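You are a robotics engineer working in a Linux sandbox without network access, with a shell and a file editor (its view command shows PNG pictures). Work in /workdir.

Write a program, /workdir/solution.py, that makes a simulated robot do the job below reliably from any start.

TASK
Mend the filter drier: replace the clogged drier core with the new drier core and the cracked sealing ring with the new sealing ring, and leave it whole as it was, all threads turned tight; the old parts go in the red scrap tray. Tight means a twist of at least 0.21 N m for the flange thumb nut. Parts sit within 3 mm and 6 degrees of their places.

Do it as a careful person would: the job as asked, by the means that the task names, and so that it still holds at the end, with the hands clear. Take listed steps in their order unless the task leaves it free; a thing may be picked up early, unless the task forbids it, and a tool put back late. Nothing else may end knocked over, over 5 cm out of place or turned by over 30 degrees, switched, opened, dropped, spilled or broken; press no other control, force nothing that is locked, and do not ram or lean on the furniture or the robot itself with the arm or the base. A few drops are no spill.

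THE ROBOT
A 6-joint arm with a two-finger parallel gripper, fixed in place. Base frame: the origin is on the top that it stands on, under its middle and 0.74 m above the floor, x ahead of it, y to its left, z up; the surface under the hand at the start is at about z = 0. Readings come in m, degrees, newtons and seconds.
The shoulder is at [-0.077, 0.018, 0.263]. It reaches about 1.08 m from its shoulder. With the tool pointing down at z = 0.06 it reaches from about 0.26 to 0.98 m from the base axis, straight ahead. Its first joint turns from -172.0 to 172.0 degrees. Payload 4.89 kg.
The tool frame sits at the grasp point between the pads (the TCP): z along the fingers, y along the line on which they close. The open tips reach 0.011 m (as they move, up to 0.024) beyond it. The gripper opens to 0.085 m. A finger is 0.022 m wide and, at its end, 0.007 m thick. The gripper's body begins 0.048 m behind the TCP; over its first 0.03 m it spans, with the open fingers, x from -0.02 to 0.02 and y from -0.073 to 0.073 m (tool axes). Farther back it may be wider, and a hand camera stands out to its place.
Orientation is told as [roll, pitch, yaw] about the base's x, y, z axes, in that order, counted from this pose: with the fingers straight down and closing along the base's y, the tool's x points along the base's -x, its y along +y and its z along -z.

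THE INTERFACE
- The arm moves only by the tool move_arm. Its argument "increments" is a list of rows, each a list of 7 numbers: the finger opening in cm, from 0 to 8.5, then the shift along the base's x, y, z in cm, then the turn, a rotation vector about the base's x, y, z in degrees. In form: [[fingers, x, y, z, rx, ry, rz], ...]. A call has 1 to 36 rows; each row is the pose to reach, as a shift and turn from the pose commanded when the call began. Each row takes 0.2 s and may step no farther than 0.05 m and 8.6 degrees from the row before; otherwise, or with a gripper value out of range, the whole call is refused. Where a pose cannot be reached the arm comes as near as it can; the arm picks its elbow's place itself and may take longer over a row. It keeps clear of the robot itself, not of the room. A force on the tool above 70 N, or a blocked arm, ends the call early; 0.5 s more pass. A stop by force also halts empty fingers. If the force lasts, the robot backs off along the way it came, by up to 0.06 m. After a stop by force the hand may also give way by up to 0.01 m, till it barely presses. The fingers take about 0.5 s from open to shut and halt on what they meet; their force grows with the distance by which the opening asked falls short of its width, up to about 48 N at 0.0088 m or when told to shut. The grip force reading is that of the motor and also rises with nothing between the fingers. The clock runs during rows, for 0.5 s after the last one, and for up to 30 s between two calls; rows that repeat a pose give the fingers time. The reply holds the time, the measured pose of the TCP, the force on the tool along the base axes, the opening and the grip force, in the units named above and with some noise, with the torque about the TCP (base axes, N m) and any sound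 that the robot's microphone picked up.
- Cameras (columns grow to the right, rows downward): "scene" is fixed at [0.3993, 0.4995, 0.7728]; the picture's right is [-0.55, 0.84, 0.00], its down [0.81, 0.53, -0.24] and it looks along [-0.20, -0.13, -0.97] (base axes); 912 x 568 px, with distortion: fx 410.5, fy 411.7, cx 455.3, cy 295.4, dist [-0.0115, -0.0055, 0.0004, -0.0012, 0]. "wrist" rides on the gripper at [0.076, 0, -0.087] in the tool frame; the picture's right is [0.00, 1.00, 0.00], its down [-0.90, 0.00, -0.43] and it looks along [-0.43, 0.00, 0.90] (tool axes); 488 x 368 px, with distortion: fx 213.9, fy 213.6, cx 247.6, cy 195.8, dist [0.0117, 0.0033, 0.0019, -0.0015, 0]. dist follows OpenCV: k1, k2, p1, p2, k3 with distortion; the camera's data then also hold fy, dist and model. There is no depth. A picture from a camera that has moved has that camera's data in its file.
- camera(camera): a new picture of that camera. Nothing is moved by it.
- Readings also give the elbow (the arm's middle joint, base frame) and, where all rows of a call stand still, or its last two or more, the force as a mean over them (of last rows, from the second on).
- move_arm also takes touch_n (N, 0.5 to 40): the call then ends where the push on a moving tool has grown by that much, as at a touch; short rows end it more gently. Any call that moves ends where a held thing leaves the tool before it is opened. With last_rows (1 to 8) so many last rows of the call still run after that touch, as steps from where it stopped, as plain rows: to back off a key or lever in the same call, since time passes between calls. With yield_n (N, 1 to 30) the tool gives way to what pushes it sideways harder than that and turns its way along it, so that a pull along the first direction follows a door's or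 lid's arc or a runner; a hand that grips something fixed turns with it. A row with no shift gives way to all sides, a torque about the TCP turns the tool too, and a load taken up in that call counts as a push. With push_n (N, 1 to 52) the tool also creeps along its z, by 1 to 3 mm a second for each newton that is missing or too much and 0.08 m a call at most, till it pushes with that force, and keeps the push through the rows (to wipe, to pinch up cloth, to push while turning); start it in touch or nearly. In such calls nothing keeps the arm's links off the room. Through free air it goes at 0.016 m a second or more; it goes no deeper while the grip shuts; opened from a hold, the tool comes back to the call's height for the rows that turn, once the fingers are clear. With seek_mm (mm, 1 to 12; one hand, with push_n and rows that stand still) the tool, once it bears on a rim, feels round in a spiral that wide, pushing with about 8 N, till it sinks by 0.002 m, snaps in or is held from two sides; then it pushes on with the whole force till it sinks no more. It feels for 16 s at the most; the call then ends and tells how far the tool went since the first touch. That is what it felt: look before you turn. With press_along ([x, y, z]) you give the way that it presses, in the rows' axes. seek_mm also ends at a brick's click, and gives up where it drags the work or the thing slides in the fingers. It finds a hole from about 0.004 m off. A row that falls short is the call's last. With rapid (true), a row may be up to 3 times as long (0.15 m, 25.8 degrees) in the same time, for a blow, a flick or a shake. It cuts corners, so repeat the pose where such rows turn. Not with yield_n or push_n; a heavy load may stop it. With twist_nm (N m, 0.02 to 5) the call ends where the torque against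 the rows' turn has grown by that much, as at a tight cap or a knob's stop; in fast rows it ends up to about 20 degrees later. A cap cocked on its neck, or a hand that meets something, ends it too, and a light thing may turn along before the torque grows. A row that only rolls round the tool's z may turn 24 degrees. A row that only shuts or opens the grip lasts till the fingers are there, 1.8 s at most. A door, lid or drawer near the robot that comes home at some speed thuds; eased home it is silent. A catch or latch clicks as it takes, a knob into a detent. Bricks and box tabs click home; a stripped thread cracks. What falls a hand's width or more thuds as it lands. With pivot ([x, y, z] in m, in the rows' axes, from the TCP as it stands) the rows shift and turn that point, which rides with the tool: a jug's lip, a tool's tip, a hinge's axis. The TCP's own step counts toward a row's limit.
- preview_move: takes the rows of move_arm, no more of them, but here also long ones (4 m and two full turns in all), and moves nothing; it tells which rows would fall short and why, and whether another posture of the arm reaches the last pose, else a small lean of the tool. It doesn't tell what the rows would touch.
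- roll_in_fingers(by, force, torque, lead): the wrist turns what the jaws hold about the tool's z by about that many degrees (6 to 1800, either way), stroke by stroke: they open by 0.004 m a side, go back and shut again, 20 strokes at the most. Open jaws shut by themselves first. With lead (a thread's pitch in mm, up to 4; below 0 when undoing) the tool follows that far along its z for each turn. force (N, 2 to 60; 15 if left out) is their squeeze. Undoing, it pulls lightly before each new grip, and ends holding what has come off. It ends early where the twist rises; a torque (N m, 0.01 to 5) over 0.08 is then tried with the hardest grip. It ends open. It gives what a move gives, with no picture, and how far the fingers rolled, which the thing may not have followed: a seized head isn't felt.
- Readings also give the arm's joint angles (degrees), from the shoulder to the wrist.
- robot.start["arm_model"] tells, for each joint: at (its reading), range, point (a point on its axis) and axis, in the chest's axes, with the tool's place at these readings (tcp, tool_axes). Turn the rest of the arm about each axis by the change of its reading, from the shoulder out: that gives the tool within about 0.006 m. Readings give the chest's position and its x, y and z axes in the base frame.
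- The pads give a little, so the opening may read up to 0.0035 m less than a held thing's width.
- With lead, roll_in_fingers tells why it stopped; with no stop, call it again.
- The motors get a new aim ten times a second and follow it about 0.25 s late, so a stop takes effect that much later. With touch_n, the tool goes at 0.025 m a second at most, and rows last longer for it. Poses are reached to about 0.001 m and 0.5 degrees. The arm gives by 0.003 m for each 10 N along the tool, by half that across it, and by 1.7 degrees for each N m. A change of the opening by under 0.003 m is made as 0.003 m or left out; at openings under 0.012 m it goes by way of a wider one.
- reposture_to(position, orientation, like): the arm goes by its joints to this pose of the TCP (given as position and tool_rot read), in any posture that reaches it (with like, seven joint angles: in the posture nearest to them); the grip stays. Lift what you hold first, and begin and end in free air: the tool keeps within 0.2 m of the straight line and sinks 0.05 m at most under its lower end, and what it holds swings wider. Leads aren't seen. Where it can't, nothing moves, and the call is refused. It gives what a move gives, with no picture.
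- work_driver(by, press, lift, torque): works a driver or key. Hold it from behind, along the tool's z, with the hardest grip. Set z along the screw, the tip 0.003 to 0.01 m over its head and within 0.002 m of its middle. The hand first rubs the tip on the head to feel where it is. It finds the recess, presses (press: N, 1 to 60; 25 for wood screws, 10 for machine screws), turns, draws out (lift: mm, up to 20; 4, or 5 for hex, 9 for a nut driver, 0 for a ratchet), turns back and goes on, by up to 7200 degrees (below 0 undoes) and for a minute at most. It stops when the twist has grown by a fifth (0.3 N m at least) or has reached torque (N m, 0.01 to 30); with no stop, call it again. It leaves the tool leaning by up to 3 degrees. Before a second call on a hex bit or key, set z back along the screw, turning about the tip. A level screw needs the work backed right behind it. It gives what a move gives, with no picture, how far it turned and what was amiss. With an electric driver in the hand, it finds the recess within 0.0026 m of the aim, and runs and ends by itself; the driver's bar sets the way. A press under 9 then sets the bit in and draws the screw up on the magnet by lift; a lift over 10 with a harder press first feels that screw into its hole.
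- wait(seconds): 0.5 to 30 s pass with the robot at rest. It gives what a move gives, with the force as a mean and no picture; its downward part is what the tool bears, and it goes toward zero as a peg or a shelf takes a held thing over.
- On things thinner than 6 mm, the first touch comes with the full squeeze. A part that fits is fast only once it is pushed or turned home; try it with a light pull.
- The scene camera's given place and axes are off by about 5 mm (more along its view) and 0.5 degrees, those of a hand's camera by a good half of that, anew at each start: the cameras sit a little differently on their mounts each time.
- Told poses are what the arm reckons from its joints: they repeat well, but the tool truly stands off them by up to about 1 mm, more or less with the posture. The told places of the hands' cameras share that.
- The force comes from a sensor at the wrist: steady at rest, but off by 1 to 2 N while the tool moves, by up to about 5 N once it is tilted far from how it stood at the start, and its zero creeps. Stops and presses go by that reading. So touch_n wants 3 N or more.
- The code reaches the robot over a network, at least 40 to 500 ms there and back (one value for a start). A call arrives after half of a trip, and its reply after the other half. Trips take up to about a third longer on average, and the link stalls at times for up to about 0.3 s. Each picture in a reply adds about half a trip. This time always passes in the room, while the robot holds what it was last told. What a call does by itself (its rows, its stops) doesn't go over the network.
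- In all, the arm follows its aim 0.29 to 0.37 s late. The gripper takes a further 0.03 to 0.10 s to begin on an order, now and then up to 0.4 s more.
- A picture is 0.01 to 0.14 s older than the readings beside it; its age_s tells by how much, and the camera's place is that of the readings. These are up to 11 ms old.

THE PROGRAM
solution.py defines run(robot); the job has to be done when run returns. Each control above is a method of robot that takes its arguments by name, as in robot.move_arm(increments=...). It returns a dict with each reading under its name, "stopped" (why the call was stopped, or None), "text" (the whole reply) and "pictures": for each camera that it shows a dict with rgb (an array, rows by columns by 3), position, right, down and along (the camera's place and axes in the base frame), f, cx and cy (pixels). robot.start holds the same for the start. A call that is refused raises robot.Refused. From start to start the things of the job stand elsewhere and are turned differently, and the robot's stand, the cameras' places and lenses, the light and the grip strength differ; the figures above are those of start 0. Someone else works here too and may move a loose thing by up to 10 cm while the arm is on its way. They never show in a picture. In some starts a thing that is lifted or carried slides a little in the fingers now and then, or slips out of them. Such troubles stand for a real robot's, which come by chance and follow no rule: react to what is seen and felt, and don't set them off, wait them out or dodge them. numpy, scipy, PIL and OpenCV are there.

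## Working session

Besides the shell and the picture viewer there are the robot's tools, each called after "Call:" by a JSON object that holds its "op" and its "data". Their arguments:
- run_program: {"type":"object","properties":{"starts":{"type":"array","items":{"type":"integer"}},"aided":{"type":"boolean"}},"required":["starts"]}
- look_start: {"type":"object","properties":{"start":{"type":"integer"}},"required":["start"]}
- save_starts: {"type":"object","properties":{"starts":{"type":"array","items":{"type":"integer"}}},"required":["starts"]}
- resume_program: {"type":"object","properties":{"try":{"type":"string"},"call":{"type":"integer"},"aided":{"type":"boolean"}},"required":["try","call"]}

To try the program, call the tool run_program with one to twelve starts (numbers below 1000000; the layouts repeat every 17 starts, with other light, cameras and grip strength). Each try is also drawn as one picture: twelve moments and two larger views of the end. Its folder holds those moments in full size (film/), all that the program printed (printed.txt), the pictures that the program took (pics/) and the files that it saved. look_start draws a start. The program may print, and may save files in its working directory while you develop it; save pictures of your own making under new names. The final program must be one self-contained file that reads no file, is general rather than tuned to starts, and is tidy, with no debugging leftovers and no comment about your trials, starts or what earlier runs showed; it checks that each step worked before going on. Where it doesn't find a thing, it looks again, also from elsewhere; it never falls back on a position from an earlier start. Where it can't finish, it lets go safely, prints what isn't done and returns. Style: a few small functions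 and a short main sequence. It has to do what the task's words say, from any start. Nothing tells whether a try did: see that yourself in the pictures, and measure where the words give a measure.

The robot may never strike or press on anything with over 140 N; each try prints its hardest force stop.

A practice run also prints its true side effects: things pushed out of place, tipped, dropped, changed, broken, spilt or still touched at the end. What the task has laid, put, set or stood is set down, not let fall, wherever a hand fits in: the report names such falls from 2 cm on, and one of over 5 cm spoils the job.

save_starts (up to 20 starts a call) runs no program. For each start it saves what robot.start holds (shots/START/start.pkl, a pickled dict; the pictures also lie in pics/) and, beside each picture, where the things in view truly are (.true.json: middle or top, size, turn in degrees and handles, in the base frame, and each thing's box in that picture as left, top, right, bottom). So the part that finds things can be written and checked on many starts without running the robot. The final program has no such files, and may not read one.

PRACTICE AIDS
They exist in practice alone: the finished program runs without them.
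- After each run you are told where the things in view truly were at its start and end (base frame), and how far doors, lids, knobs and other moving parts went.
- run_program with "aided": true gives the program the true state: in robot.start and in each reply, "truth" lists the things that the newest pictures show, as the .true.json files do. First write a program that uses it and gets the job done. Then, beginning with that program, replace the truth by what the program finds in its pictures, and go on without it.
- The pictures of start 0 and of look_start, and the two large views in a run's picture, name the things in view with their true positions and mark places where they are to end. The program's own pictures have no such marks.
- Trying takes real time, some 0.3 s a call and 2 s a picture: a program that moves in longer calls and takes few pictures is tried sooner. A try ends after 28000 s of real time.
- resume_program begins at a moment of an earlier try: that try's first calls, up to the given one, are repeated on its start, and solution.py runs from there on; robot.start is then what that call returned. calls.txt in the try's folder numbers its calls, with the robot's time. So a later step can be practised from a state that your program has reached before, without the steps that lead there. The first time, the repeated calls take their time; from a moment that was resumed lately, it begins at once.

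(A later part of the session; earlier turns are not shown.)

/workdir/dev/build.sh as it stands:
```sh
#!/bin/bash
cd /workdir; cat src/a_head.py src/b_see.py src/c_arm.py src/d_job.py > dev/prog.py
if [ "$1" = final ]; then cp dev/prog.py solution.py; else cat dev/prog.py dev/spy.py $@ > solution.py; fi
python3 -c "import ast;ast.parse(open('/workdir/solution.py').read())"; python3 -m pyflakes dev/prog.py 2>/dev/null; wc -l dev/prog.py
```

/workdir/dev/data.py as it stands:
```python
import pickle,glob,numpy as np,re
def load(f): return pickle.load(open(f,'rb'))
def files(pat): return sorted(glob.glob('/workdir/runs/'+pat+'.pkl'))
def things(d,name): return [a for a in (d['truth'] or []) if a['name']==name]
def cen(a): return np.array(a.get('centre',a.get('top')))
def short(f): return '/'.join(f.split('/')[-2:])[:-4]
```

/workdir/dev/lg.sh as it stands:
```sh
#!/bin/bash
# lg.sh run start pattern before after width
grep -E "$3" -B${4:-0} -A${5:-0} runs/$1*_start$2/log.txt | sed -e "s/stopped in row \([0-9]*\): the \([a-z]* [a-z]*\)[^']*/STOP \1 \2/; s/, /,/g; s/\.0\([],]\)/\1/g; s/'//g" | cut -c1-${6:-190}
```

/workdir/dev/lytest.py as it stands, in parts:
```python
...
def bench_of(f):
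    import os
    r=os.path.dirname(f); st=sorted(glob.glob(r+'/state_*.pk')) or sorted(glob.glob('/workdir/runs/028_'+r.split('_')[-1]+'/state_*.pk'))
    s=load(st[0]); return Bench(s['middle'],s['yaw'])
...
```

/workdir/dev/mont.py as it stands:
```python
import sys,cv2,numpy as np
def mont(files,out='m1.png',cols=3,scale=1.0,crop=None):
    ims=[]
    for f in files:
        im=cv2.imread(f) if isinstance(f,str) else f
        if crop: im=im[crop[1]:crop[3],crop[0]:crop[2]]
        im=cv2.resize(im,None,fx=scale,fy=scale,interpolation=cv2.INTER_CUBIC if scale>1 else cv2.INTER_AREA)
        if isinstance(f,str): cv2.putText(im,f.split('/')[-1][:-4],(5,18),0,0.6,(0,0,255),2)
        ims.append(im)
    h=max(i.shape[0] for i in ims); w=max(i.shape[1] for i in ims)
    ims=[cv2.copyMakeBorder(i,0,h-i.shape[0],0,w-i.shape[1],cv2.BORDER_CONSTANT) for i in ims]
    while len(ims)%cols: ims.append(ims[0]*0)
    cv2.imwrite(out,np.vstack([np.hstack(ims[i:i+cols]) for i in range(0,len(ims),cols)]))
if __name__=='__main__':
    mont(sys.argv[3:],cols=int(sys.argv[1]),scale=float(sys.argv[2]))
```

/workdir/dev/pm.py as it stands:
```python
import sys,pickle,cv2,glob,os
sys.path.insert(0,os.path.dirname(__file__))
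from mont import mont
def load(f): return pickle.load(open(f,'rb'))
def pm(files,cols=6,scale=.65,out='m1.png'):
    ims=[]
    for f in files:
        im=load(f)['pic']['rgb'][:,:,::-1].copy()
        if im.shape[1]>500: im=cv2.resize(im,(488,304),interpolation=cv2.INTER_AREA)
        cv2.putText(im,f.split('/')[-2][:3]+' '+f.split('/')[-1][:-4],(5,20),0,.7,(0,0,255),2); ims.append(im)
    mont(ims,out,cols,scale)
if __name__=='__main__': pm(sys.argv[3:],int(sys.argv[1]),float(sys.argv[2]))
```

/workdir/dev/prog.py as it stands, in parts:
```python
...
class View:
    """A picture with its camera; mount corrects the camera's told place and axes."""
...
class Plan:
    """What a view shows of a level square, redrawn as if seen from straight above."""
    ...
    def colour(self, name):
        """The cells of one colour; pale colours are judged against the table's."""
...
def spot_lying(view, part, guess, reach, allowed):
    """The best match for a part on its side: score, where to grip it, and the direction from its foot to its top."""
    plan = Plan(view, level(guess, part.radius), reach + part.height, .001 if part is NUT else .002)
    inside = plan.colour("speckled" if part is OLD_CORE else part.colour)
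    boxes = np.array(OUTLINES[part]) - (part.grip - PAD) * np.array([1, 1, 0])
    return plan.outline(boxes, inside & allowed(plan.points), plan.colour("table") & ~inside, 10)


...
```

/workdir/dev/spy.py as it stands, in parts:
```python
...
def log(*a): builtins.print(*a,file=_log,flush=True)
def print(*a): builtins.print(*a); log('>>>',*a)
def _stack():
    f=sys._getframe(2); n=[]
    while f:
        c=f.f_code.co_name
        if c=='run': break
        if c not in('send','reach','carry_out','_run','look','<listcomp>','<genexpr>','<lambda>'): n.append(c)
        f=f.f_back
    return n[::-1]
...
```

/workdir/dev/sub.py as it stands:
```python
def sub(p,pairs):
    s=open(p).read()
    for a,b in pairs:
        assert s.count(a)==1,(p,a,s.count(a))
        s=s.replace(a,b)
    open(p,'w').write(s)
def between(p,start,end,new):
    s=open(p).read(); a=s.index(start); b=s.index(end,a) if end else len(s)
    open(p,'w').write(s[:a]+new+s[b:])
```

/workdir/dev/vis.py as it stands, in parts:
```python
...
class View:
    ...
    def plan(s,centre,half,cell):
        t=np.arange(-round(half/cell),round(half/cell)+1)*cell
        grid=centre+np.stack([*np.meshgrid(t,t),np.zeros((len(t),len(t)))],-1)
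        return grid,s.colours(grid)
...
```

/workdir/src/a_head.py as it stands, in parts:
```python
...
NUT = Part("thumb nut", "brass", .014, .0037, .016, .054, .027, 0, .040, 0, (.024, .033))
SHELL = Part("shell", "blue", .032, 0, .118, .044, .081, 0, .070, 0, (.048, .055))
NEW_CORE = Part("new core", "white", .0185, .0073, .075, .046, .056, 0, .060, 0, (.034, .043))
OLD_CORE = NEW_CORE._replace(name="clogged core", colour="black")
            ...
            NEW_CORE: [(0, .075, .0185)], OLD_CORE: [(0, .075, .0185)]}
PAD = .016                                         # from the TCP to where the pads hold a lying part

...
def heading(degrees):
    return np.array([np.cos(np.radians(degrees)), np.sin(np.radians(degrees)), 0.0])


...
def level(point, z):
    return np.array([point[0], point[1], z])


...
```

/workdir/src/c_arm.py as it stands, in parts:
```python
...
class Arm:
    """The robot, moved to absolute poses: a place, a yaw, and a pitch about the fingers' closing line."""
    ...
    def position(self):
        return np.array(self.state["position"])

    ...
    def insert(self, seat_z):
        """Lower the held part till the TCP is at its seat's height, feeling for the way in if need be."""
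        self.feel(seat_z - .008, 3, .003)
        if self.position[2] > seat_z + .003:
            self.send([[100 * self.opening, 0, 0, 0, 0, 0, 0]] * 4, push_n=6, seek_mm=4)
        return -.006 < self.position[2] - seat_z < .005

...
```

```bash
cd /workdir && cat > dev/check.py <<'E'
import sys; sys.path.insert(0,'/workdir/dev')
from data import *; import os
for r in sorted(glob.glob(f'/workdir/runs/{sys.argv[1]}_*')):
    L=open(r+'/log.txt').read().split('\n'); tw=[]; z=None
    for i,l in enumerate(L):
        if 'tighten' in l and ' Tz ' in l:
            t=float(l.split(' Tz ')[1].split()[0])
            if '/settle' in l or (z is None): z=t
            if l.split()[1].endswith('tighten') and not L[i+1].split()[1].endswith('tighten'): tw.append(round(t,2))
    st=load(sorted(glob.glob(r+'/state_*.pk'))[0]); out={}; first={}
    for f in sorted(glob.glob(r+'/p*.pkl')):
        for a in load(f)['truth'] or []:
            if a['name'] in('new sealing ring','new drier core','drier shell'): out[a['name']]=a; first.setdefault(a['name'],a)
    m=np.array(first['drier shell']['centre']) if first else 0
    snd=set(re.findall(r"sound[^']*",'\n'.join(L)))
    print(r[-12:],'twist',tw,[(k.split()[-1],np.round((np.array(a['centre'])-m*[1,1,0])*1000).astype(int).tolist(),a['tilt']) for k,a in out.items()],snd or '')
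E
python3 dev/check.py 033; for s in 206 208 214; do dev/lg.sh 033 $s "slipped" 3 3 200; grep -A12 "slipped" runs/033_start$s/log.txt | grep -m1 "seen \[" | cut -c1-220; done
```

```text
033_start206 twist [0.43, 0.42] [('core', [1, 0, 84], 0), ('ring', [0, 0, 40], 0), ('shell', [1, 0, 103], 0)] 
033_start207 twist [0.52, 0.64] [('core', [0, -1, 84], 0), ('ring', [0, 0, 40], 0), ('shell', [0, 0, 103], 0)] 
033_start208 twist [0.37, 0.39] [('core', [0, 0, 84], 0), ('ring', [0, 0, 40], 0), ('shell', [0, 1, 103], 0)] 
033_start209 twist [0.4, 0.38] [('core', [-1, 0, 84], 0), ('ring', [0, 0, 40], 0), ('shell', [0, 0, 103], 0)] 
033_start210 twist [0.39, 0.38] [('core', [0, -1, 84], 0), ('ring', [0, 0, 40], 0), ('shell', [0, 0, 103], 0)] 
033_start211 twist [0.59, 0.49] [('core', [1, 0, 84], 0), ('ring', [1, 0, 40], 0), ('shell', [0, -1, 103], 0)] 
033_start212 twist [0.37, 0.38] [('core', [1, 0, 84], 0), ('ring', [0, 0, 40], 0), ('shell', [1, 0, 103], 0)] 
033_start213 twist [0.42, 0.36] [('core', [1, 0, 84], 0), ('ring', [0, 0, 40], 0), ('shell', [1, 0, 103], 0)] 
033_start214 twist [0.43, 0.46] [('core', [-1, 0, 84], 0), ('ring', [0, 0, 40], 0), ('shell', [-1, 1, 103], 0)] 
033_start215 twist [0.38, 0.36] [('core', [1, 1, 84], 0), ('ring', [0, 0, 40], 0), ('shell', [0, 0, 103], 0)] 
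033_start216 twist [0.54, 0.43] [('core', [0, 1, 84], 0), ('ring', [0, 0, 40], 0), ('shell', [0, 0, 103], 0)] 
033_start217 twist [0.52, 0.38] [('core', [0, -1, 84], 0), ('ring', [0, 0, 40], 0), ('shell', [0, -1, 103], 0)] 
79 take_nut_off/move t347 [219.6,646.2,85.1] -84 F [0,0,1] Tz 0.01 w27.6 f47 [(nut,[0,-1,-19],0)] 
80 take_nut_off/feel t349 [219.8,646.1,99.1] -84 F [1,0,0] Tz 0.01 w27.6 f48 [(nut,[0,-1,-20],0)] 
81 take_nut_off/move t351 [220.1,689.6,98.6] -84 F [0,0,1] Tz 0.02 w0.0 f39  [STOP 2 held thing]
>>> Trying again: the thumb nut slipped.
82 let_go/release/fingers t352 [220.2,689.5,98.6] -84 F [0,0,1] Tz 0.01 w0.0 f38  
83 let_go/rise/move t353 [220.1,689.6,200.3] -84 F [0,0,0] Tz 0.01 w0.0 f39  
84 let_go/fingers t355 [220.1,689.7,200.2] -84 F [0,0,1] Tz 0.0 w60.0 f0  
   seen [('thumb nut', [241, 752, 0], ''), ('thumb nut', [160, 461, 0], ''), ('new core', [110, 721, 0], ''), ('new ring', [310, 449, 0], '')] tray [220. 859.   0.] 90 missing []
124 scrap_ring/grip_on_drier/feel t458 [615.2,-219.7,57.8] -45 F [0,0,0] Tz -0.02 w65.3 f0 [(ring,[-1,0,-18],0)] 
125 scrap_ring/grip_on_drier/grip/fingers t459 [615.1,-219.7,57.9] -45 F [0,0,0] Tz 0.0 w55.3 f48 [(ring,[-1,1,-18],0)] 
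126 scrap_ring/move t462 [614.9,-219.9,101.7] -45 F [0,0,0] Tz 0.01 w23.5 f0 [(ring,[1,-4,-56],14)] [STOP 10 held thing]
>>> Trying again: the cracked ring slipped.
127 let_go/release/fingers t463 [614.9,-219.8,101.6] -45 F [0,0,0] Tz 0.01 w23.5 f0  
128 let_go/rise/move t464 [614.9,-219.7,200.2] -45 F [0,0,0] Tz -0.01 w23.5 f0  
129 let_go/fingers t466 [614.9,-219.7,200.2] -45 F [0,0,0] Tz -0.01 w60.7 f0  
   seen [('thumb nut', [481, -170, 0], ''), ('thumb nut', [664, -355, 0], ''), ('shell', [522, -421, 0], ''), ('new core', [558, -42, 0], ''), ('new ring', [541, -277, 0], ''), ('cracked ring', [617, -218, 36], '')] tray
192 fit_shell/take/pick_up/feel t598 [120.8,-578.9,81.1] -90 F [0,0,0] Tz 0.05 w70.0 f0 [(shell,[1,-1,-22],0)] 
193 fit_shell/take/pick_up/grip/fingers t600 [120.6,-578.6,81.4] -90 F [0,1,3] Tz 0.05 w51.2 f39 [(shell,[1,0,-22],0)] 
194 fit_shell/travel/rise/move t602 [120.5,-579,212.4] -90 F [0,0,0] Tz 0.05 w0.0 f28  [STOP 4 held thing]
>>> Trying again: the shell slipped.
195 let_go/release/fingers t603 [120.5,-579,212.4] -90 F [0,0,0] Tz 0.04 w0.0 f28  
196 let_go/fingers t605 [120.6,-578.9,212.3] -90 F [0,0,0] Tz 0.04 w60.3 f0  
197 survey/survey/look_from/travel/move t608 [310,-589.5,330.5] -180 F [0,0,0] Tz 0.05 w60.3 f0  
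   seen [('thumb nut', [222, -459, 0], ''), ('thumb nut', [222, -720, 0], ''), ('shell', [145, -582, 0], '')] tray [ 282. -846.    0.] 90 missing []
```

```bash
cd /workdir && for s in 207 211; do grep -E -B1 "tighten" runs/033_start$s/log.txt | grep -v "^--\|===\|seen" | awk '{printf "%s %s yaw%s Tz%s %s | ", $1,$2,$7,$13,$14} END {print ""}' | sed 's/fit_nut\///g'; done; grep -h "torque grew" runs/033*/log.txt | awk '{printf "%s ", $13}'; grep -il "crack[s ]*\b.*sound\|sound" runs/*/log.txt | head
```

```text
236 strokes yaw123 Tz-0.27 w27.5 | 237 tighten/fingers yaw124 Tz-0.04 w36.0 | 238 tighten/fingers yaw124 Tz0.09 w27.5 | 239 tighten yaw122 Tz0.52 w28.1 | 240 tighten/fingers yaw121 Tz-0.04 w36.0 | 272 strokes yaw-51 Tz-0.03 w36.0 | 273 tighten/fingers yaw-51 Tz-0.04 w36.0 | 274 tighten/settle/move yaw-22 Tz-0.06 w36.0 | 275 tighten/fingers yaw-22 Tz0.19 w28.4 | 276 tighten yaw-24 Tz0.64 w28.4 | 277 tighten/fingers yaw-25 Tz-0.04 w36.4 | 
245 strokes yaw126 Tz-0.07 w29.3 | 246 tighten/fingers yaw126 Tz0.02 w36.0 | 247 tighten/fingers yaw126 Tz0.06 w28.8 | 248 tighten yaw125 Tz0.59 w29.3 | 249 tighten/fingers yaw124 Tz0.0 w36.0 | 285 strokes yaw-63 Tz0.03 w36.0 | 286 tighten/fingers yaw-63 Tz0.02 w36.0 | 287 tighten/settle/move yaw-22 Tz0.01 w36.0 | 288 tighten/fingers yaw-22 Tz-0.01 w27.6 | 289 tighten yaw-23 Tz0.49 w27.6 | 290 tighten/fingers yaw-24 Tz0.02 w36.0 | 
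-0.3 -0.24 -0.27 -0.03 -0.22 0.01 -0.32 -0.14 0.0 -0.24 -0.07 0.03 -0.01 -0.27 -0.02 -0.33 0.04 -0.21 -0.22 -0.2 -0.45 -0.24 -0.16 -0.42 
```

```bash
cd /workdir && cat runs/0[23]*/log.txt | grep -oE "\[['\"][a-z][^]]*['\"]\]$" | sed "s/', '/\n/g; s/\", ['\"]/\n/g" | sed "s/^\[['\"]//; s/[-0-9.]\+/N/g" | cut -c1-60 | sort | uniq -c | sort -rn | head -20
```

```text
    528 stopped in row N: the force on the tool changed by as much a
     53 stops so far: N, the hardest at N N']
     48 stopped in row N: the torque grew by the amount asked; the c
     46 out of reach, approached as far as the arm can: row N (row N
     31 hardest press of base, trunk or arm so far: N N']
     17 stopped in row N: the held thing left the tool; the commande
      8 thumb nut']
      8 stops so far: N, the hardest at N N
      7 stopped in row N: the force on the tool passed its limit at 
      6 stopped in row N: it sank and bears again, or is held from t
      3 hardest press of base, trunk or arm so far: N N
      2 the forearm leant on something, up to N N
      2 stopped in row N: the arm was blocked (forearm on something 
      1 heard: thud
```

```bash
cd /workdir && for f in $(grep -l "held thing left" runs/*/log.txt); do grep -B2 "held thing left" $f | grep -v "^--" | sed -e "s/\['stopped in row \([0-9]*\).*/ROW \1/; s/ F \[.*f[0-9.]* / /; s/, /,/g" | cut -c1-100 | tail -3 | awk -v f=$(echo $f | cut -d/ -f2) 'NR==2{p=$2" "$4} NR==3{print f, p, "->", $2, $4, $6,$7,$8,$9}'; done | cut -c1-210
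```

```text
016_start22 move 226.2 -> ring leg t 14 [-0.0,-23.0,-24.0,0.0,10.0] [-37.0,-12.0,-94.0,0.0,6.0]
016_start36 move 208.4 -> ring leg t 6 [1.0,23.0,-24.0,0.0,10.0] [38.0,-55.0,-197.0,74.0,6.0]
016_start39 move 173.1 -> ring leg t 2 [0.0,24.0,-25.0,0.0,10.0] [1.0,19.0,-96.0,0.0,5.0]
016_start42 move 249.4 -> ring leg t 5 [0.0,23.0,-23.0,0.0,10.0] [-7.0,-46.0,-236.0,0.0,5.0]
019_start1 back 0 -> move 624.8 89.6 F [0.2,-0.2,0.7] Tz
020_start1 move 634.3 -> move 636.0 90.0 F [0.8,-0.2,0.6] Tz
024_start36 Not (45 -> let_go/feel [220.0,589.8,164.0] ROW 13  
024_start39 take_nut_off/feel [169.8,646.3,99.5] -> take_nut_off/park/travel/move [169.8,645.9,158.7] ROW 2  
025_start202 fit_shell/travel/move [628.3,203.8,213.8] -> fit_shell/travel/move [528.9,305.1,213.9] ['heard: thud','stopped in row
025_start22 take_nut_off/feel [170.2,534.0,98.6] -> take_nut_off/move [169.2,490.2,98.4] ROW 2  
025_start42 scrap_ring/move [219.4,540.2,105.7] -> scrap_ring/scrap/travel/move [218.4,762.7,104.4] ROW 6  
032_start205 take_nut_off/park/travel/rise/move [219.6,639.5,104.6] -> take_nut_off/park/travel/move [280.4,669.3,105.3] ROW 12  
033_start206 take_nut_off/feel [219.8,646.1,99.1] -> take_nut_off/move [220.1,689.6,98.6] ROW 2  
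033_start208 scrap_ring/grip_on_drier/grip/fingers [615.1,-219.7,57.9] -> scrap_ring/move [614.9,-219.9,101.7] [('ring',[1,-4,-56],14)] ROW 10 
033_start214 fit_shell/take/pick_up/grip/fingers [120.6,-578.6,81.4] -> fit_shell/travel/rise/move [120.5,-579.0,212.4] ROW 4  
```

```bash
cd /workdir && cat > dev/p4.py <<'E'
SL={'load':None,'left':1e9,'n':0,'rng':None,'done':Counter()}
CHANCE={'thumb nut':.4,'shell':.35,'new core':.5,'clogged core':.5,'new ring':.5,'cracked ring':.4}
_send=Arm.send
def send(self,rows,**options):
    rows=np.array(rows,float)
    if SL['rng'] is None and self.mount.any(): SL['rng']=np.random.default_rng(int(abs(self.mount[0])*1e7))
    if not self.load: SL['load']=None
    elif SL['load'] is None:
        SL['load']=self.load; n=self.load.name; SL['z']=self.position[2]
        SL['left']=SL['rng'].integers(0,16) if SL['rng'].random()<CHANCE.get(n,0) and SL['done'][n]<1+(n=='thumb nut') and SL['n']<4 else 1e9
    if self.load and np.abs(rows[:,1:4]).max()>.3 and SL['left']<1e8:
        up=self.position[2]+rows[:,3]/100>SL['z']+.012
        for k in range(len(rows)):
            if up[k]:
                SL['left']-=1
                if SL['left']<0:
                    rows[k:,0]=100*self.state['width']+.9; SL['left']=1e9; SL['n']+=1; SL['done'][self.load.name]+=1
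                    rows=rows[:k+3]
                    log('!!! dropping',self.load.name,'at',np.round(self.position*1000+rows[k,1:4]*10)); break
    return _send(self,rows,**options)
Arm.send=send
E
dev/build.sh dev/p4.py
```

```text
1056 dev/prog.py
```

Call:
{"op": "run_program", "data": {"starts": [218,219,220,221,222,223,224,225,226,227,228,229], "aided": true}}

```text
start 218: the program ran to its end; ended at 713 s after 295 calls; force stops 0; side effects: none; picture: runs/034_start218/film.png
truly, at the start (base frame, m): new drier core middle [0.266, 0.396, 0.038], turned 37.0 degrees; new sealing ring middle [0.169, 0.33, 0.004], turned -84.0 degrees; drier shell middle [0.17, 0.49, 0.103], turned 90.0 degrees; flange thumb nut middle [0.17, 0.434, 0.058], turned 90.0 degrees; flange thumb nut middle [0.17, 0.546, 0.058], turned 90.0 degrees; scrap top [0.17, 0.75, 0.004], turned 90.0 degrees; drier leaflet middle [-0.181, 0.488, 0.243], turned 90.0 degrees
truly, at the end (base frame, m): 
Trying again: the thumb nut slipped.
Trying again: the shell slipped.
Trying again: the cracked ring slipped.
Trying again: the new ring slipped.
Trying again: the shell is not where it was.
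Trying again: the shell is not where it was.
Trying again: the shell is not where it was.
Trying again: the shell is not where it was.
Trying again: the shell is not where it was.
Trying again: the shell is not where it was.
Trying again: the shell is not where it was.
Trying again: the shell is not where it was.
Trying again: the shell is not where it was.
Trying again: the shell is not where it was.
Not done (it went wrong at every try): fit the shell, tighten the far nut, tighten the near nut.

start 219: the program ran to its end; ended at 1305 s after 471 calls; force stops 0; side effects: none; picture: runs/034_start219/film.png
truly, at the start (base frame, m): new drier core middle [0.354, 0.277, 0.038], turned 43.0 degrees; new sealing ring middle [0.269, 0.319, 0.004], turned 20.0 degrees; drier shell middle [0.502, 0.333, 0.103], turned 45.0 degrees; flange thumb nut middle [0.462, 0.293, 0.058], turned 45.0 degrees; flange thumb nut middle [0.541, 0.372, 0.058], turned 45.0 degrees; scrap top [0.686, 0.516, 0.004], turned 45.0 degrees
truly, at the end (base frame, m): drier shell middle [0.503, 0.333, 0.103], turned 45.0 degrees; flange thumb nut middle [0.452, 0.198, 0.008], turned -106.0 degrees; flange thumb nut middle [0.634, 0.428, 0.015], turned 45.0 degrees; clogged drier core middle [0.713, 0.543, 0.042], turned 45.0 degrees; cracked sealing ring middle [0.66, 0.491, 0.008], turned 45.0 degrees; scrap top [0.687, 0.517, 0.004], turned 45.0 degrees; red scrap tray middle [0.687, 0.517, 0.015], turned 45.0 degrees
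Trying again: the shell slipped.
Trying again: the new ring slipped.
Trying again: the thumb nut slipped.
Trying again: the lying thumb nut was not gripped.
Trying again: the lying thumb nut was not gripped.
Trying again: the lying thumb nut was not gripped.
Trying again: the lying thumb nut was not gripped.
Trying again: the lying thumb nut was not gripped.
Trying again: the lying thumb nut was not gripped.
Trying again: the lying thumb nut was not gripped.
Trying again: the lying thumb nut was not gripped.
Trying again: the lying thumb nut was not gripped.
Not done (it went wrong at every try): tighten the far nut, tighten the near nut.

start 220: the program ran to its end; ended at 1337 s after 540 calls; force stops 0; side effects: none; picture: runs/034_start220/film.png
truly, at the start (base frame, m): new drier core middle [0.333, -0.414, 0.038], turned -4.0 degrees; new sealing ring middle [0.412, -0.725, 0.004], turned 127.0 degrees; drier shell middle [0.28, -0.59, 0.103], turned -90.0 degrees; flange thumb nut middle [0.28, -0.534, 0.058], turned -90.0 degrees; flange thumb nut middle [0.28, -0.646, 0.058], turned -90.0 degrees; scrap top [0.28, -0.85, 0.004], turned -90.0 degrees; drier leaflet middle [0.644, -0.59, 0.243], turned -90.0 degrees
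truly, at the end (base frame, m): drier shell middle [0.28, -0.59, 0.103], turned -90.0 degrees; flange thumb nut middle [0.37, -0.389, 0.008], turned 115.0 degrees; flange thumb nut middle [0.28, -0.646, 0.058], turned 98.0 degrees; clogged drier core middle [0.279, -0.887, 0.042], turned -90.0 degrees; cracked sealing ring middle [0.278, -0.812, 0.008], turned -90.0 degrees; scrap top [0.28, -0.85, 0.004], turned -90.0 degrees; drier leaflet middle [0.644, -0.59, 0.243], turned -90.0 degrees; red scrap tray middle [0.28, -0.85, 0.015], turned -90.0 degrees
Trying again: the new ring is not where it was.
Trying again: the new ring slipped.
Trying again: the new core slipped.
Trying again: the thumb nut slipped.
Trying again: the thumb nut was not gripped.
Trying again: the lying thumb nut was not gripped.
Trying again: the lying thumb nut was not gripped.
Trying again: the lying thumb nut was not gripped.
Trying again: the lying thumb nut was not gripped.
Trying again: the lying thumb nut was not gripped.
Trying again: the lying thumb nut was not gripped.
Trying again: the lying thumb nut was not gripped.
Trying again: the thumb nut had to be stood up.
Not done (it went wrong at every try): tighten the near nut.

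start 221: the program ran to its end; ended at 1016 s after 291 calls; force stops 0; side effects: none; picture: runs/034_start221/film.png
truly, at the start (base frame, m): new drier core middle [0.262, 0.361, 0.038], turned 111.0 degrees; new sealing ring middle [0.019, 0.611, 0.004], turned 176.0 degrees; drier shell middle [0.17, 0.59, 0.103], turned 90.0 degrees; flange thumb nut middle [0.17, 0.534, 0.058], turned 90.0 degrees; flange thumb nut middle [0.17, 0.646, 0.058], turned 90.0 degrees; scrap top [0.17, 0.85, 0.004], turned 90.0 degrees
truly, at the end (base frame, m): drier shell middle [0.17, 0.59, 0.103], turned 90.0 degrees; flange thumb nut middle [0.17, 0.534, 0.058], turned -78.0 degrees; flange thumb nut middle [0.17, 0.646, 0.058], turned -106.0 degrees; clogged drier core middle [0.17, 0.886, 0.042], turned 107.0 degrees; cracked sealing ring middle [0.17, 0.812, 0.008], turned 90.0 degrees; scrap top [0.17, 0.85, 0.004], turned 90.0 degrees; drier leaflet middle [-0.194, 0.59, 0.243], turned 90.0 degrees; red scrap tray middle [0.17, 0.85, 0.015], turned 90.0 degrees
Trying again: the clogged core slipped.
Done: the drier is mended and the old parts are in the scrap tray.

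start 222: the program ran to its end; ended at 434 s after 126 calls; force stops 0; side effects: none; picture: runs/034_start222/film.png
truly, at the start (base frame, m): new drier core middle [0.113, 0.394, 0.038], turned 25.0 degrees; new sealing ring middle [0.175, 0.665, 0.004], turned 100.0 degrees; drier shell middle [0.22, 0.54, 0.103], turned 90.0 degrees; flange thumb nut middle [0.22, 0.484, 0.058], turned 90.0 degrees; flange thumb nut middle [0.22, 0.596, 0.058], turned 90.0 degrees; scrap top [0.22, 0.8, 0.004], turned 90.0 degrees; drier leaflet middle [-0.144, 0.54, 0.243], turned 90.0 degrees
truly, at the end (base frame, m): new drier core middle [0.113, 0.394, 0.038], turned 25.0 degrees; new sealing ring middle [0.175, 0.665, 0.004], turned 100.0 degrees; drier shell middle [0.306, 0.49, 0.029], turned 145.0 degrees; flange thumb nut middle [0.281, 0.411, 0.008], turned -60.0 degrees; flange thumb nut middle [0.28, 0.67, 0.008], turned 3.0 degrees; clogged drier core middle [0.222, 0.613, 0.083], turned 51.0 degrees; cracked sealing ring middle [0.22, 0.54, 0.04], turned 90.0 degrees; scrap top [0.22, 0.8, 0.004], turned 90.0 degrees; red scrap tray middle [0.22, 0.8, 0.015], turned 90.0 degrees
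Trying again: the shell slipped.
Trying again: the clogged core slipped.
Not done (the clogged core is not to be seen): scrap the clogged core, scrap the cracked ring, fit the new ring, fit the new core, fit the shell, tighten the far nut, tighten the near nut.

start 223: the program ran to its end; ended at 1072 s after 339 calls; force stops 0; side effects: none; picture: runs/034_start223/film.png
truly, at the start (base frame, m): new drier core middle [0.11, 0.72, 0.038], turned 1.0 degrees; new sealing ring middle [0.31, 0.449, 0.004], turned -85.0 degrees; drier shell middle [0.22, 0.59, 0.103], turned 90.0 degrees; flange thumb nut middle [0.22, 0.534, 0.058], turned 90.0 degrees; flange thumb nut middle [0.22, 0.646, 0.058], turned 90.0 degrees; scrap top [0.22, 0.85, 0.004], turned 90.0 degrees; drier leaflet middle [-0.144, 0.59, 0.243], turned 90.0 degrees
truly, at the end (base frame, m): drier shell middle [0.22, 0.591, 0.103], turned 90.0 degrees; flange thumb nut middle [0.22, 0.534, 0.058], turned -65.0 degrees; flange thumb nut middle [0.22, 0.646, 0.058], turned 88.0 degrees; clogged drier core middle [0.22, 0.886, 0.042], turned 90.0 degrees; cracked sealing ring middle [0.221, 0.812, 0.008], turned 90.0 degrees; scrap top [0.22, 0.85, 0.004], turned 90.0 degrees; drier leaflet middle [-0.144, 0.59, 0.243], turned 90.0 degrees; red scrap tray middle [0.22, 0.85, 0.015], turned 90.0 degrees
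Trying again: the thumb nut slipped.
Trying again: the new ring slipped.
Trying again: the new core slipped.
Done: the drier is mended and the old parts are in the scrap tray.

start 224: the program ran to its end; ended at 1112 s after 340 calls; force stops 0; side effects: none; picture: runs/034_start224/film.png
truly, at the start (base frame, m): new drier core middle [0.524, 0.031, 0.038], turned 130.0 degrees; new sealing ring middle [0.391, -0.194, 0.004], turned -51.0 degrees; drier shell middle [0.615, -0.219, 0.103], turned -45.0 degrees; flange thumb nut middle [0.576, -0.179, 0.058], turned -45.0 degrees; flange thumb nut middle [0.655, -0.259, 0.058], turned -45.0 degrees; scrap top [0.799, -0.403, 0.004], turned -45.0 degrees
truly, at the end (base frame, m): drier shell middle [0.616, -0.219, 0.103], turned -45.0 degrees; flange thumb nut middle [0.576, -0.179, 0.058], turned -166.0 degrees; flange thumb nut middle [0.655, -0.259, 0.058], turned -2.0 degrees; clogged drier core middle [0.827, -0.43, 0.042], turned -46.0 degrees; cracked sealing ring middle [0.775, -0.377, 0.008], turned -45.0 degrees; scrap top [0.799, -0.403, 0.004], turned -45.0 degrees; drier leaflet middle [0.872, 0.038, 0.243], turned -45.0 degrees; red scrap tray middle [0.799, -0.403, 0.015], turned -45.0 degrees
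Trying again: the thumb nut slipped.
Trying again: the clogged core slipped.
Trying again: the new ring is not where it was.
Trying again: the new core slipped.
Done: the drier is mended and the old parts are in the scrap tray.

start 225: the program ran to its end; ended at 734 s after 319 calls; force stops 0; side effects: none; picture: runs/034_start225/film.png
truly, at the start (base frame, m): new drier core middle [0.558, -0.041, 0.038], turned 5.0 degrees; new sealing ring middle [0.541, -0.275, 0.004], turned 27.0 degrees; drier shell middle [0.615, -0.219, 0.103], turned -45.0 degrees; flange thumb nut middle [0.576, -0.179, 0.058], turned -45.0 degrees; flange thumb nut middle [0.655, -0.259, 0.058], turned -45.0 degrees; scrap top [0.799, -0.403, 0.004], turned -45.0 degrees; drier leaflet middle [0.872, 0.038, 0.243], turned -45.0 degrees
truly, at the end (base frame, m): new drier core middle [0.616, -0.219, 0.084], turned 4.0 degrees; new sealing ring middle [0.615, -0.219, 0.04], turned -96.0 degrees; drier shell middle [0.477, -0.419, 0.029], turned -56.0 degrees; flange thumb nut middle [0.481, -0.17, 0.008], turned 164.0 degrees; flange thumb nut middle [0.665, -0.354, 0.008], turned -16.0 degrees; clogged drier core middle [0.825, -0.43, 0.042], turned -45.0 degrees; cracked sealing ring middle [0.773, -0.376, 0.008], turned -45.0 degrees; scrap top [0.799, -0.403, 0.004], turned -45.0 degrees; drier leaflet middle [0.872, 0.038, 0.243], turned -45.0 degrees; red scrap tray middle [0.799, -0.403, 0.015], turned -45.0 degrees
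Trying again: the shell slipped.
Trying again: the new ring slipped.
Trying again: the shell is not where it was.
Trying again: the shell is not where it was.
Trying again: the shell is not where it was.
Trying again: the shell is not where it was.
Trying again: the shell is not where it was.
Trying again: the shell is not where it was.
Trying again: the shell is not where it was.
Trying again: the shell is not where it was.
Trying again: the shell is not where it was.
Trying again: the shell is not where it was.
Not done (it went wrong at every try): fit the shell, tighten the far nut, tighten the near nut.

start 226: the program ran to its end; ended at 1276 s after 441 calls; force stops 0; side effects: none; picture: runs/034_start226/film.png
truly, at the start (base frame, m): new drier core middle [0.244, 0.713, 0.038], turned 121.0 degrees; new sealing ring middle [0.357, 0.615, 0.004], turned 154.0 degrees; drier shell middle [0.169, 0.59, 0.103], turned 90.0 degrees; flange thumb nut middle [0.169, 0.534, 0.058], turned 90.0 degrees; flange thumb nut middle [0.169, 0.646, 0.058], turned 90.0 degrees; scrap top [0.169, 0.85, 0.004], turned 90.0 degrees
truly, at the end (base frame, m): new drier core middle [0.216, 0.735, 0.019], turned -67.0 degrees; new sealing ring middle [0.169, 0.59, 0.04], turned 156.0 degrees; drier shell middle [0.379, 0.441, 0.059], turned 90.0 degrees; flange thumb nut middle [0.23, 0.46, 0.008], turned -61.0 degrees; flange thumb nut middle [0.109, 0.72, 0.008], turned -60.0 degrees; clogged drier core middle [0.167, 0.888, 0.042], turned 93.0 degrees; cracked sealing ring middle [0.169, 0.808, 0.008], turned 80.0 degrees; scrap top [0.17, 0.85, 0.004], turned 90.0 degrees; red scrap tray middle [0.17, 0.85, 0.015], turned 90.0 degrees
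Trying again: the clogged core slipped.
Trying again: the cracked ring slipped.
Trying again: the new core slipped.
Trying again: the lying new core was not gripped.
Trying again: the lying new core was not gripped.
Trying again: the lying new core was not gripped.
Trying again: the lying new core was not gripped.
Trying again: the lying new core was not gripped.
Trying again: the lying new core was not gripped.
Trying again: the lying new core was not gripped.
Trying again: the lying new core was not gripped.
Trying again: the lying new core was not gripped.
Not done (it went wrong at every try): fit the new core, fit the shell, tighten the far nut, tighten the near nut.

start 227: the program ran to its end; ended at 1164 s after 362 calls; force stops 0; side effects: none; picture: runs/034_start227/film.png
truly, at the start (base frame, m): new drier core middle [0.167, -0.403, 0.038], turned 62.0 degrees; new sealing ring middle [0.36, -0.432, 0.004], turned -55.0 degrees; drier shell middle [0.28, -0.59, 0.103], turned -90.0 degrees; flange thumb nut middle [0.28, -0.534, 0.058], turned -90.0 degrees; flange thumb nut middle [0.28, -0.646, 0.058], turned -90.0 degrees; scrap top [0.28, -0.85, 0.004], turned -90.0 degrees
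truly, at the end (base frame, m): drier shell middle [0.28, -0.591, 0.103], turned -90.0 degrees; flange thumb nut middle [0.28, -0.534, 0.058], turned 62.0 degrees; flange thumb nut middle [0.28, -0.646, 0.058], turned -123.0 degrees; clogged drier core middle [0.282, -0.891, 0.042], turned -90.0 degrees; cracked sealing ring middle [0.278, -0.819, 0.008], turned -90.0 degrees; scrap top [0.28, -0.854, 0.004], turned -91.0 degrees; drier leaflet middle [0.644, -0.59, 0.243], turned -90.0 degrees; red scrap tray middle [0.28, -0.854, 0.015], turned -91.0 degrees
Trying again: the thumb nut slipped.
Trying again: the new ring slipped.
Trying again: the new core slipped.
Trying again: the thumb nut had to be stood up.
Done: the drier is mended and the old parts are in the scrap tray.

start 228: the program ran to its end; ended at 461 s after 126 calls; force stops 0; side effects: fd core old was dropped, not set down; picture: runs/034_start228/film.png
truly, at the start (base frame, m): new drier core middle [0.535, 0.033, 0.038], turned 52.0 degrees; new sealing ring middle [0.346, -0.185, 0.004], turned -106.0 degrees; drier shell middle [0.615, -0.219, 0.103], turned -45.0 degrees; flange thumb nut middle [0.576, -0.179, 0.058], turned -45.0 degrees; flange thumb nut middle [0.655, -0.259, 0.058], turned -45.0 degrees; cracked sealing ring middle [0.615, -0.219, 0.04], turned -45.0 degrees; scrap top [0.799, -0.403, 0.004], turned -45.0 degrees
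truly, at the end (base frame, m): new drier core middle [0.535, 0.033, 0.038], turned 52.0 degrees; new sealing ring middle [0.346, -0.185, 0.004], turned -106.0 degrees; drier shell middle [0.489, -0.347, 0.059], turned -45.0 degrees; flange thumb nut middle [0.483, -0.171, 0.008], turned 168.0 degrees; flange thumb nut middle [0.716, -0.259, 0.011], turned -75.0 degrees; clogged drier core middle [0.766, -0.366, 0.023], turned 120.0 degrees; cracked sealing ring middle [0.615, -0.219, 0.04], turned -45.0 degrees; scrap top [0.794, -0.404, 0.004], turned -44.0 degrees; red scrap tray middle [0.794, -0.404, 0.015], turned -44.0 degrees
Trying again: the thumb nut slipped.
Trying again: the thumb nut slipped.
Trying again: the clogged core slipped.
Not done (the clogged core is not to be seen): scrap the clogged core, scrap the cracked ring, fit the new ring, fit the new core, fit the shell, tighten the far nut, tighten the near nut.

start 229: the program ran to its end; ended at 964 s after 292 calls; force stops 0; side effects: none; picture: runs/034_start229/film.png
truly, at the start (base frame, m): new drier core middle [0.299, 0.362, 0.038], turned 174.0 degrees; new sealing ring middle [0.071, 0.396, 0.004], turned -91.0 degrees; drier shell middle [0.22, 0.54, 0.103], turned 90.0 degrees; flange thumb nut middle [0.22, 0.484, 0.058], turned 90.0 degrees; flange thumb nut middle [0.22, 0.596, 0.058], turned 90.0 degrees; scrap top [0.22, 0.8, 0.004], turned 90.0 degrees
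truly, at the end (base frame, m): drier shell middle [0.22, 0.539, 0.103], turned 89.0 degrees; flange thumb nut middle [0.22, 0.484, 0.058], turned -69.0 degrees; flange thumb nut middle [0.22, 0.596, 0.058], turned -71.0 degrees; clogged drier core middle [0.221, 0.838, 0.042], turned 61.0 degrees; cracked sealing ring middle [0.22, 0.764, 0.008], turned 90.0 degrees; scrap top [0.22, 0.8, 0.004], turned 90.0 degrees; drier leaflet middle [-0.14, 0.542, 0.243], turned 92.0 degrees; red scrap tray middle [0.22, 0.8, 0.015], turned 90.0 degrees
Trying again: the clogged core slipped.
Trying again: the shell slipped.
Done: the drier is mended and the old parts are in the scrap tray.
```

```bash
cd /workdir && python3 dev/pm.py 3 1 $(ls runs/034_start218/*look_down_on.pkl | tail -1) $(ls runs/034_start225/*look_down_on.pkl | tail -1) $(ls runs/034_start219/*look_down_on.pkl | tail -1) $(ls runs/034_start220/*look_down_on.pkl | sed -n 6p) $(ls runs/034_start222/*survey.pkl | tail -4 | head -1) $(ls runs/034_start226/*look_down_on.pkl | tail -1) $(ls runs/034_start228/*survey.pkl | tail -4 | head -1) $(ls runs/034_start228/*survey.pkl | tail -2 | head -1) $(ls runs/034_start222/*survey.pkl | tail -1); grep -h '!!!' runs/034*/log.txt | wc -l; for s in 219 220 226; do dev/lg.sh 034 $s "lying.*not gripped" 2 0 170 | tail -3; done
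```

```text
34
453 fit_nut/pick_up/stand_up/travel/move t1258 [631.8,425.9,68.2] 90 F [-1,0,0] Tz 0.01 w52.4 f0 [(nut,[2,-2,-53],90)] 
454 fit_nut/pick_up/stand_up/feel t1260 [631.6,426,50.7] 90 F [-2,0,1] Tz -0.02 w52.4 f0 [(nut,[2,-2,-36],90)] [STOP 6 force on]
>>> Trying again: the lying thumb nut was not gripped.
490 fit_nut/pick_up/stand_up/feel t1241 [277.2,-446.6,30.5] -130 F [0,0,1] Tz -0.02 w52.3 f0 [(nut,[0,2,-16],90)] 
491 fit_nut/pick_up/stand_up/grip/fingers t1242 [278.8,-445.6,30.5] -130 F [5,2,2] Tz 0.07 w16.1 f38 [(nut,[4,0,-16],90)] 
>>> Trying again: the lying thumb nut was not gripped.
423 fit_core/take/pick_up/stand_up/travel/move t1231 [216.7,732.6,77.5] -160 F [0,0,1] Tz -0.01 w72.5 f0 [(core,[0,-3,-58],90)] 
424 fit_core/take/pick_up/stand_up/feel t1234 [216.8,732.9,45.6] -160 F [0,-1,0] Tz -0.02 w72.5 f0 [(core,[0,-2,-27],90)] [STOP 9 force on]
>>> Trying again: the lying new core was not gripped.ls: cannot access 'runs/034_start218/*look_down_on.pkl': No such file or directory
ls: cannot access 'runs/034_start225/*look_down_on.pkl': No such file or directory
ls: cannot access 'runs/034_start219/*look_down_on.pkl': No such file or directory
ls: cannot access 'runs/034_start220/*look_down_on.pkl': No such file or directory
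ls: cannot access 'runs/034_start222/*survey.pkl': No such file or directory
ls: cannot access 'runs/034_start226/*look_down_on.pkl': No such file or directory
ls: cannot access 'runs/034_start228/*survey.pkl': No such file or directory
ls: cannot access 'runs/034_start228/*survey.pkl': No such file or directory
ls: cannot access 'runs/034_start222/*survey.pkl': No such file or directory
Traceback (most recent call last):
  File "/workdir/dev/pm.py", line 12, in <module>
    if __name__=='__main__': pm(sys.argv[3:],int(sys.argv[1]),float(sys.argv[2]))
                             ~~^^^^^^^^^^^^^^^^^^^^^^^^^^^^^^^^^^^^^^^^^^^^^^^^^^
  File "/workdir/dev/pm.py", line 11, in pm
    mont(ims,out,cols,scale)
    ~~~~^^^^^^^^^^^^^^^^^^^^
  File "/workdir/dev/mont.py", line 10, in mont
    h=max(i.shape[0] for i in ims); w=max(i.shape[1] for i in ims)
ValueError: max() iterable argument is empty
```

View /workdir/m1.png

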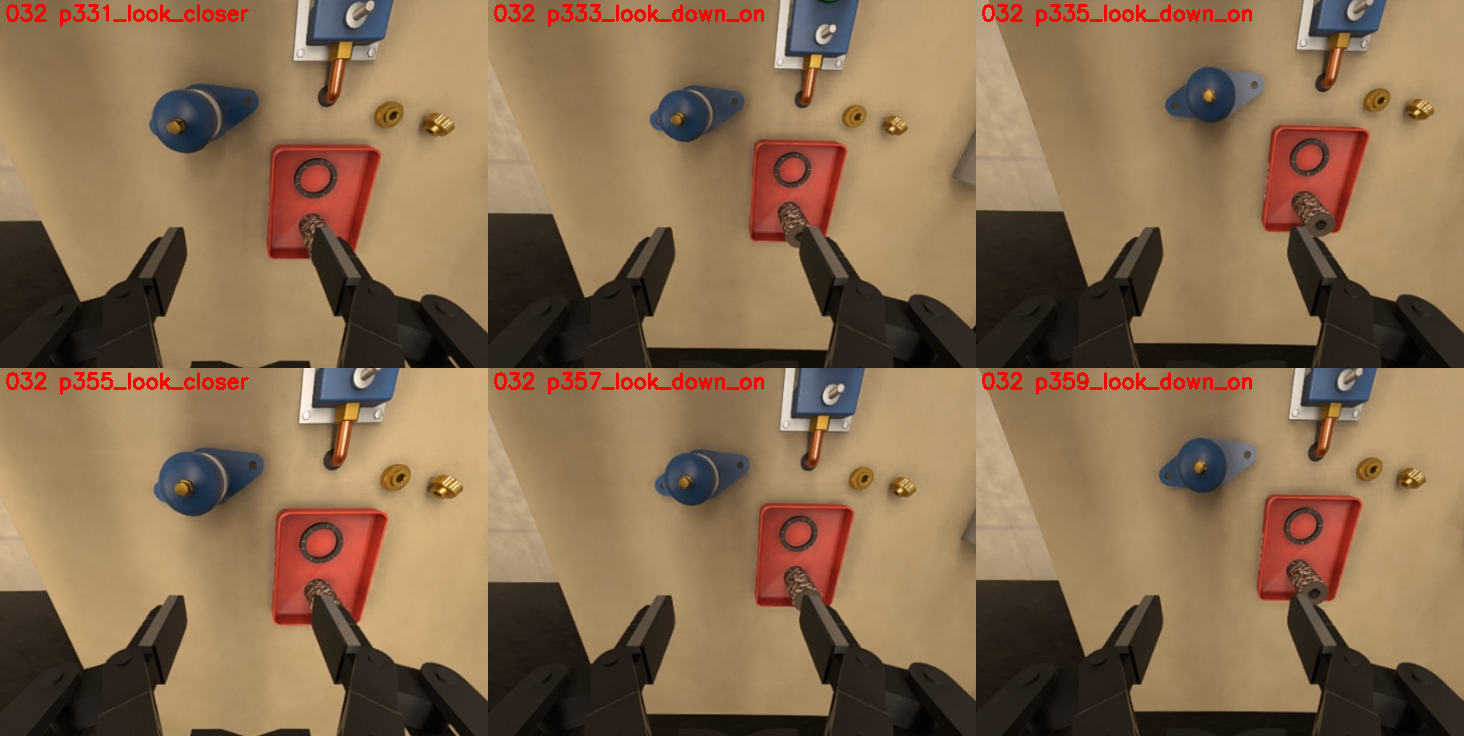

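```bash
cd /workdir && sed -i "s/'look','<listcomp>'/'look','look_from','<listcomp>'/" dev/spy.py && python3 - <<'E'
import sys,os; sys.path.insert(0,'dev')
from data import *
for f in files('03[34]_*/p*look_from'):
    t=[x for x in load(f)['tag'].split('/') if x!='look_from'][-1]
    os.rename(f,f.replace('look_from',t))
E
python3 dev/pm.py 3 1 $(ls runs/034_start218/*look_down_on.pkl | tail -1) $(ls runs/034_start225/*look_down_on.pkl | tail -1) $(ls runs/034_start219/*look_down_on.pkl | tail -1) $(ls runs/034_start220/*look_down_on.pkl | sed -n 6p) $(ls runs/034_start222/*survey.pkl | tail -4 | head -1) $(ls runs/034_start226/*look_down_on.pkl | tail -1) $(ls runs/034_start228/*survey.pkl | tail -4 | head -1) $(ls runs/034_start228/*survey.pkl | tail -2 | head -1) $(ls runs/034_start222/*survey.pkl | tail -1)
```

```text
(no output)
```

View /workdir/m1.png

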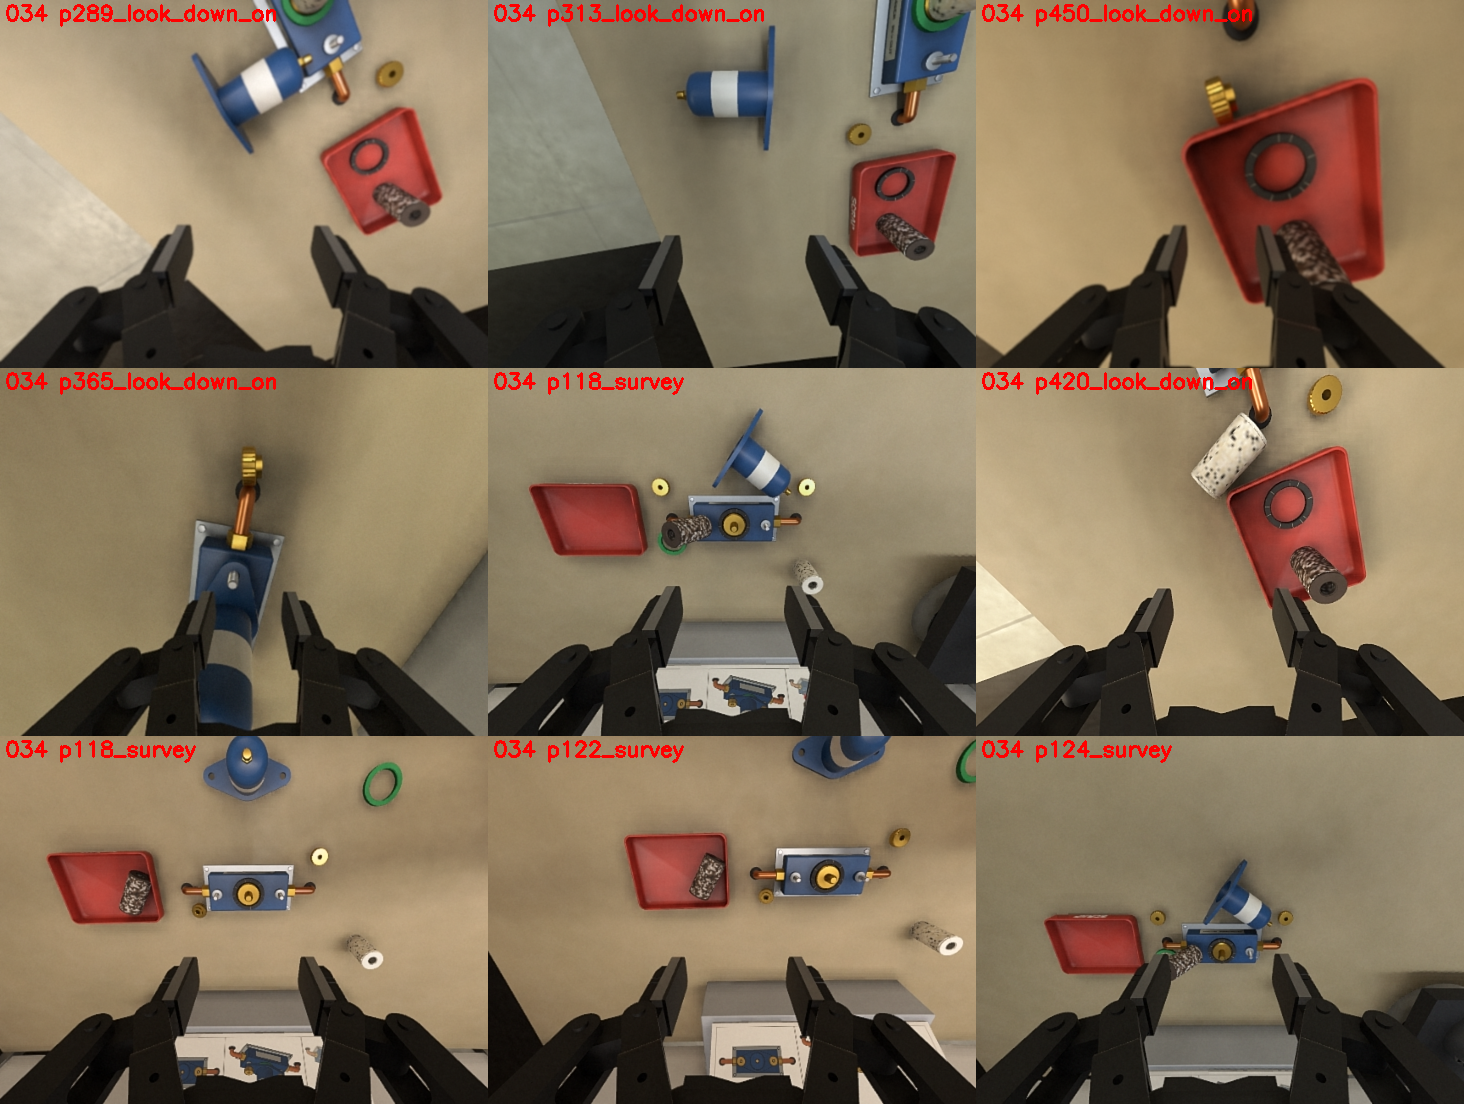

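```bash
cd /workdir && python3 - <<'E'
import sys; sys.path.insert(0,'dev')
from sub import *
sub('src/b_see.py',[
('''    inside = plan.colour("speckled" if part is OLD_CORE else part.colour)
''','''    inside = np.any([plan.colour(name) for name in SIDE_COLOURS[part]], 0)
'''),
('''plan.colour("table") & ~inside, 10)''','''(plan.colour("table") | plan.colour("red")) & ~inside, 10)'''),
])
sub('src/a_head.py',[('''PAD = .016 ''','''SIDE_COLOURS = {NUT: ["brass"], SHELL: ["blue", "white"], NEW_CORE: ["white"], OLD_CORE: ["speckled"]}
PAD = .016 ''')])
E
dev/build.sh >/dev/null; cat > dev/lyvis2.py <<'E'
import sys; sys.path.insert(0,'/workdir/dev')
from prog import *; from data import *; from mont import mont
from lytest import bench_of
ims=[]
def last(s,k=-1): return files(f'034_start{s}/*look_down_on')[k]
for f,part in ((last(218),SHELL),(last(225),SHELL),(last(219),NUT),(last(220,5),NUT),(last(220,9),NUT),(last(226),NEW_CORE)):
    d=load(f); v=View(d['pic'],d['mount']); b=bench_of(f); c=level(v.eye,part.radius)
    sc,pl,yw=spot_lying(v,part,c,.05,b.on_table); print(short(f),round(sc,2),np.round(pl*1000),yw)
    h=.04 if part is NUT else .1
    P=Plan(v,c,h,.001)
    im=np.uint8(P.rgb)[:,:,::-1].copy()
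    m=np.zeros_like(im); m[P.colour('table')]=(60,90,90); m[P.colour('red')]=(0,0,120)
    for n in SIDE_COLOURS[part]: m[P.colour(n)]=(255,255,255)
    out=[cv2.resize(x,(384,384),interpolation=cv2.INTER_NEAREST) for x in (im,m)]
    px=lambda p: tuple(((p-c)[:2]/h*192+192).astype(int).tolist())
    cv2.arrowedLine(out[0],px(pl),px(pl+h/2*heading(yw)),(0,255,0),2); ims+=out
mont(ims,'m1.png',4,.8)
E
python3 dev/lyvis2.py
```

```text
034_start218/p289_look_down_on 1.47 [255. 538.   0.] 170
034_start225/p313_look_down_on 1.57 [ 477. -419.    0.] 210
034_start219/p450_look_down_on 1.55 [637. 423.   0.] 310
034_start220/p365_look_down_on 1.7 [ 275. -447.    0.] 190
034_start220/p413_look_down_on 1.7 [ 275. -447.    0.] 190
034_start226/p420_look_down_on 1.63 [221. 734.   0.] 20
```

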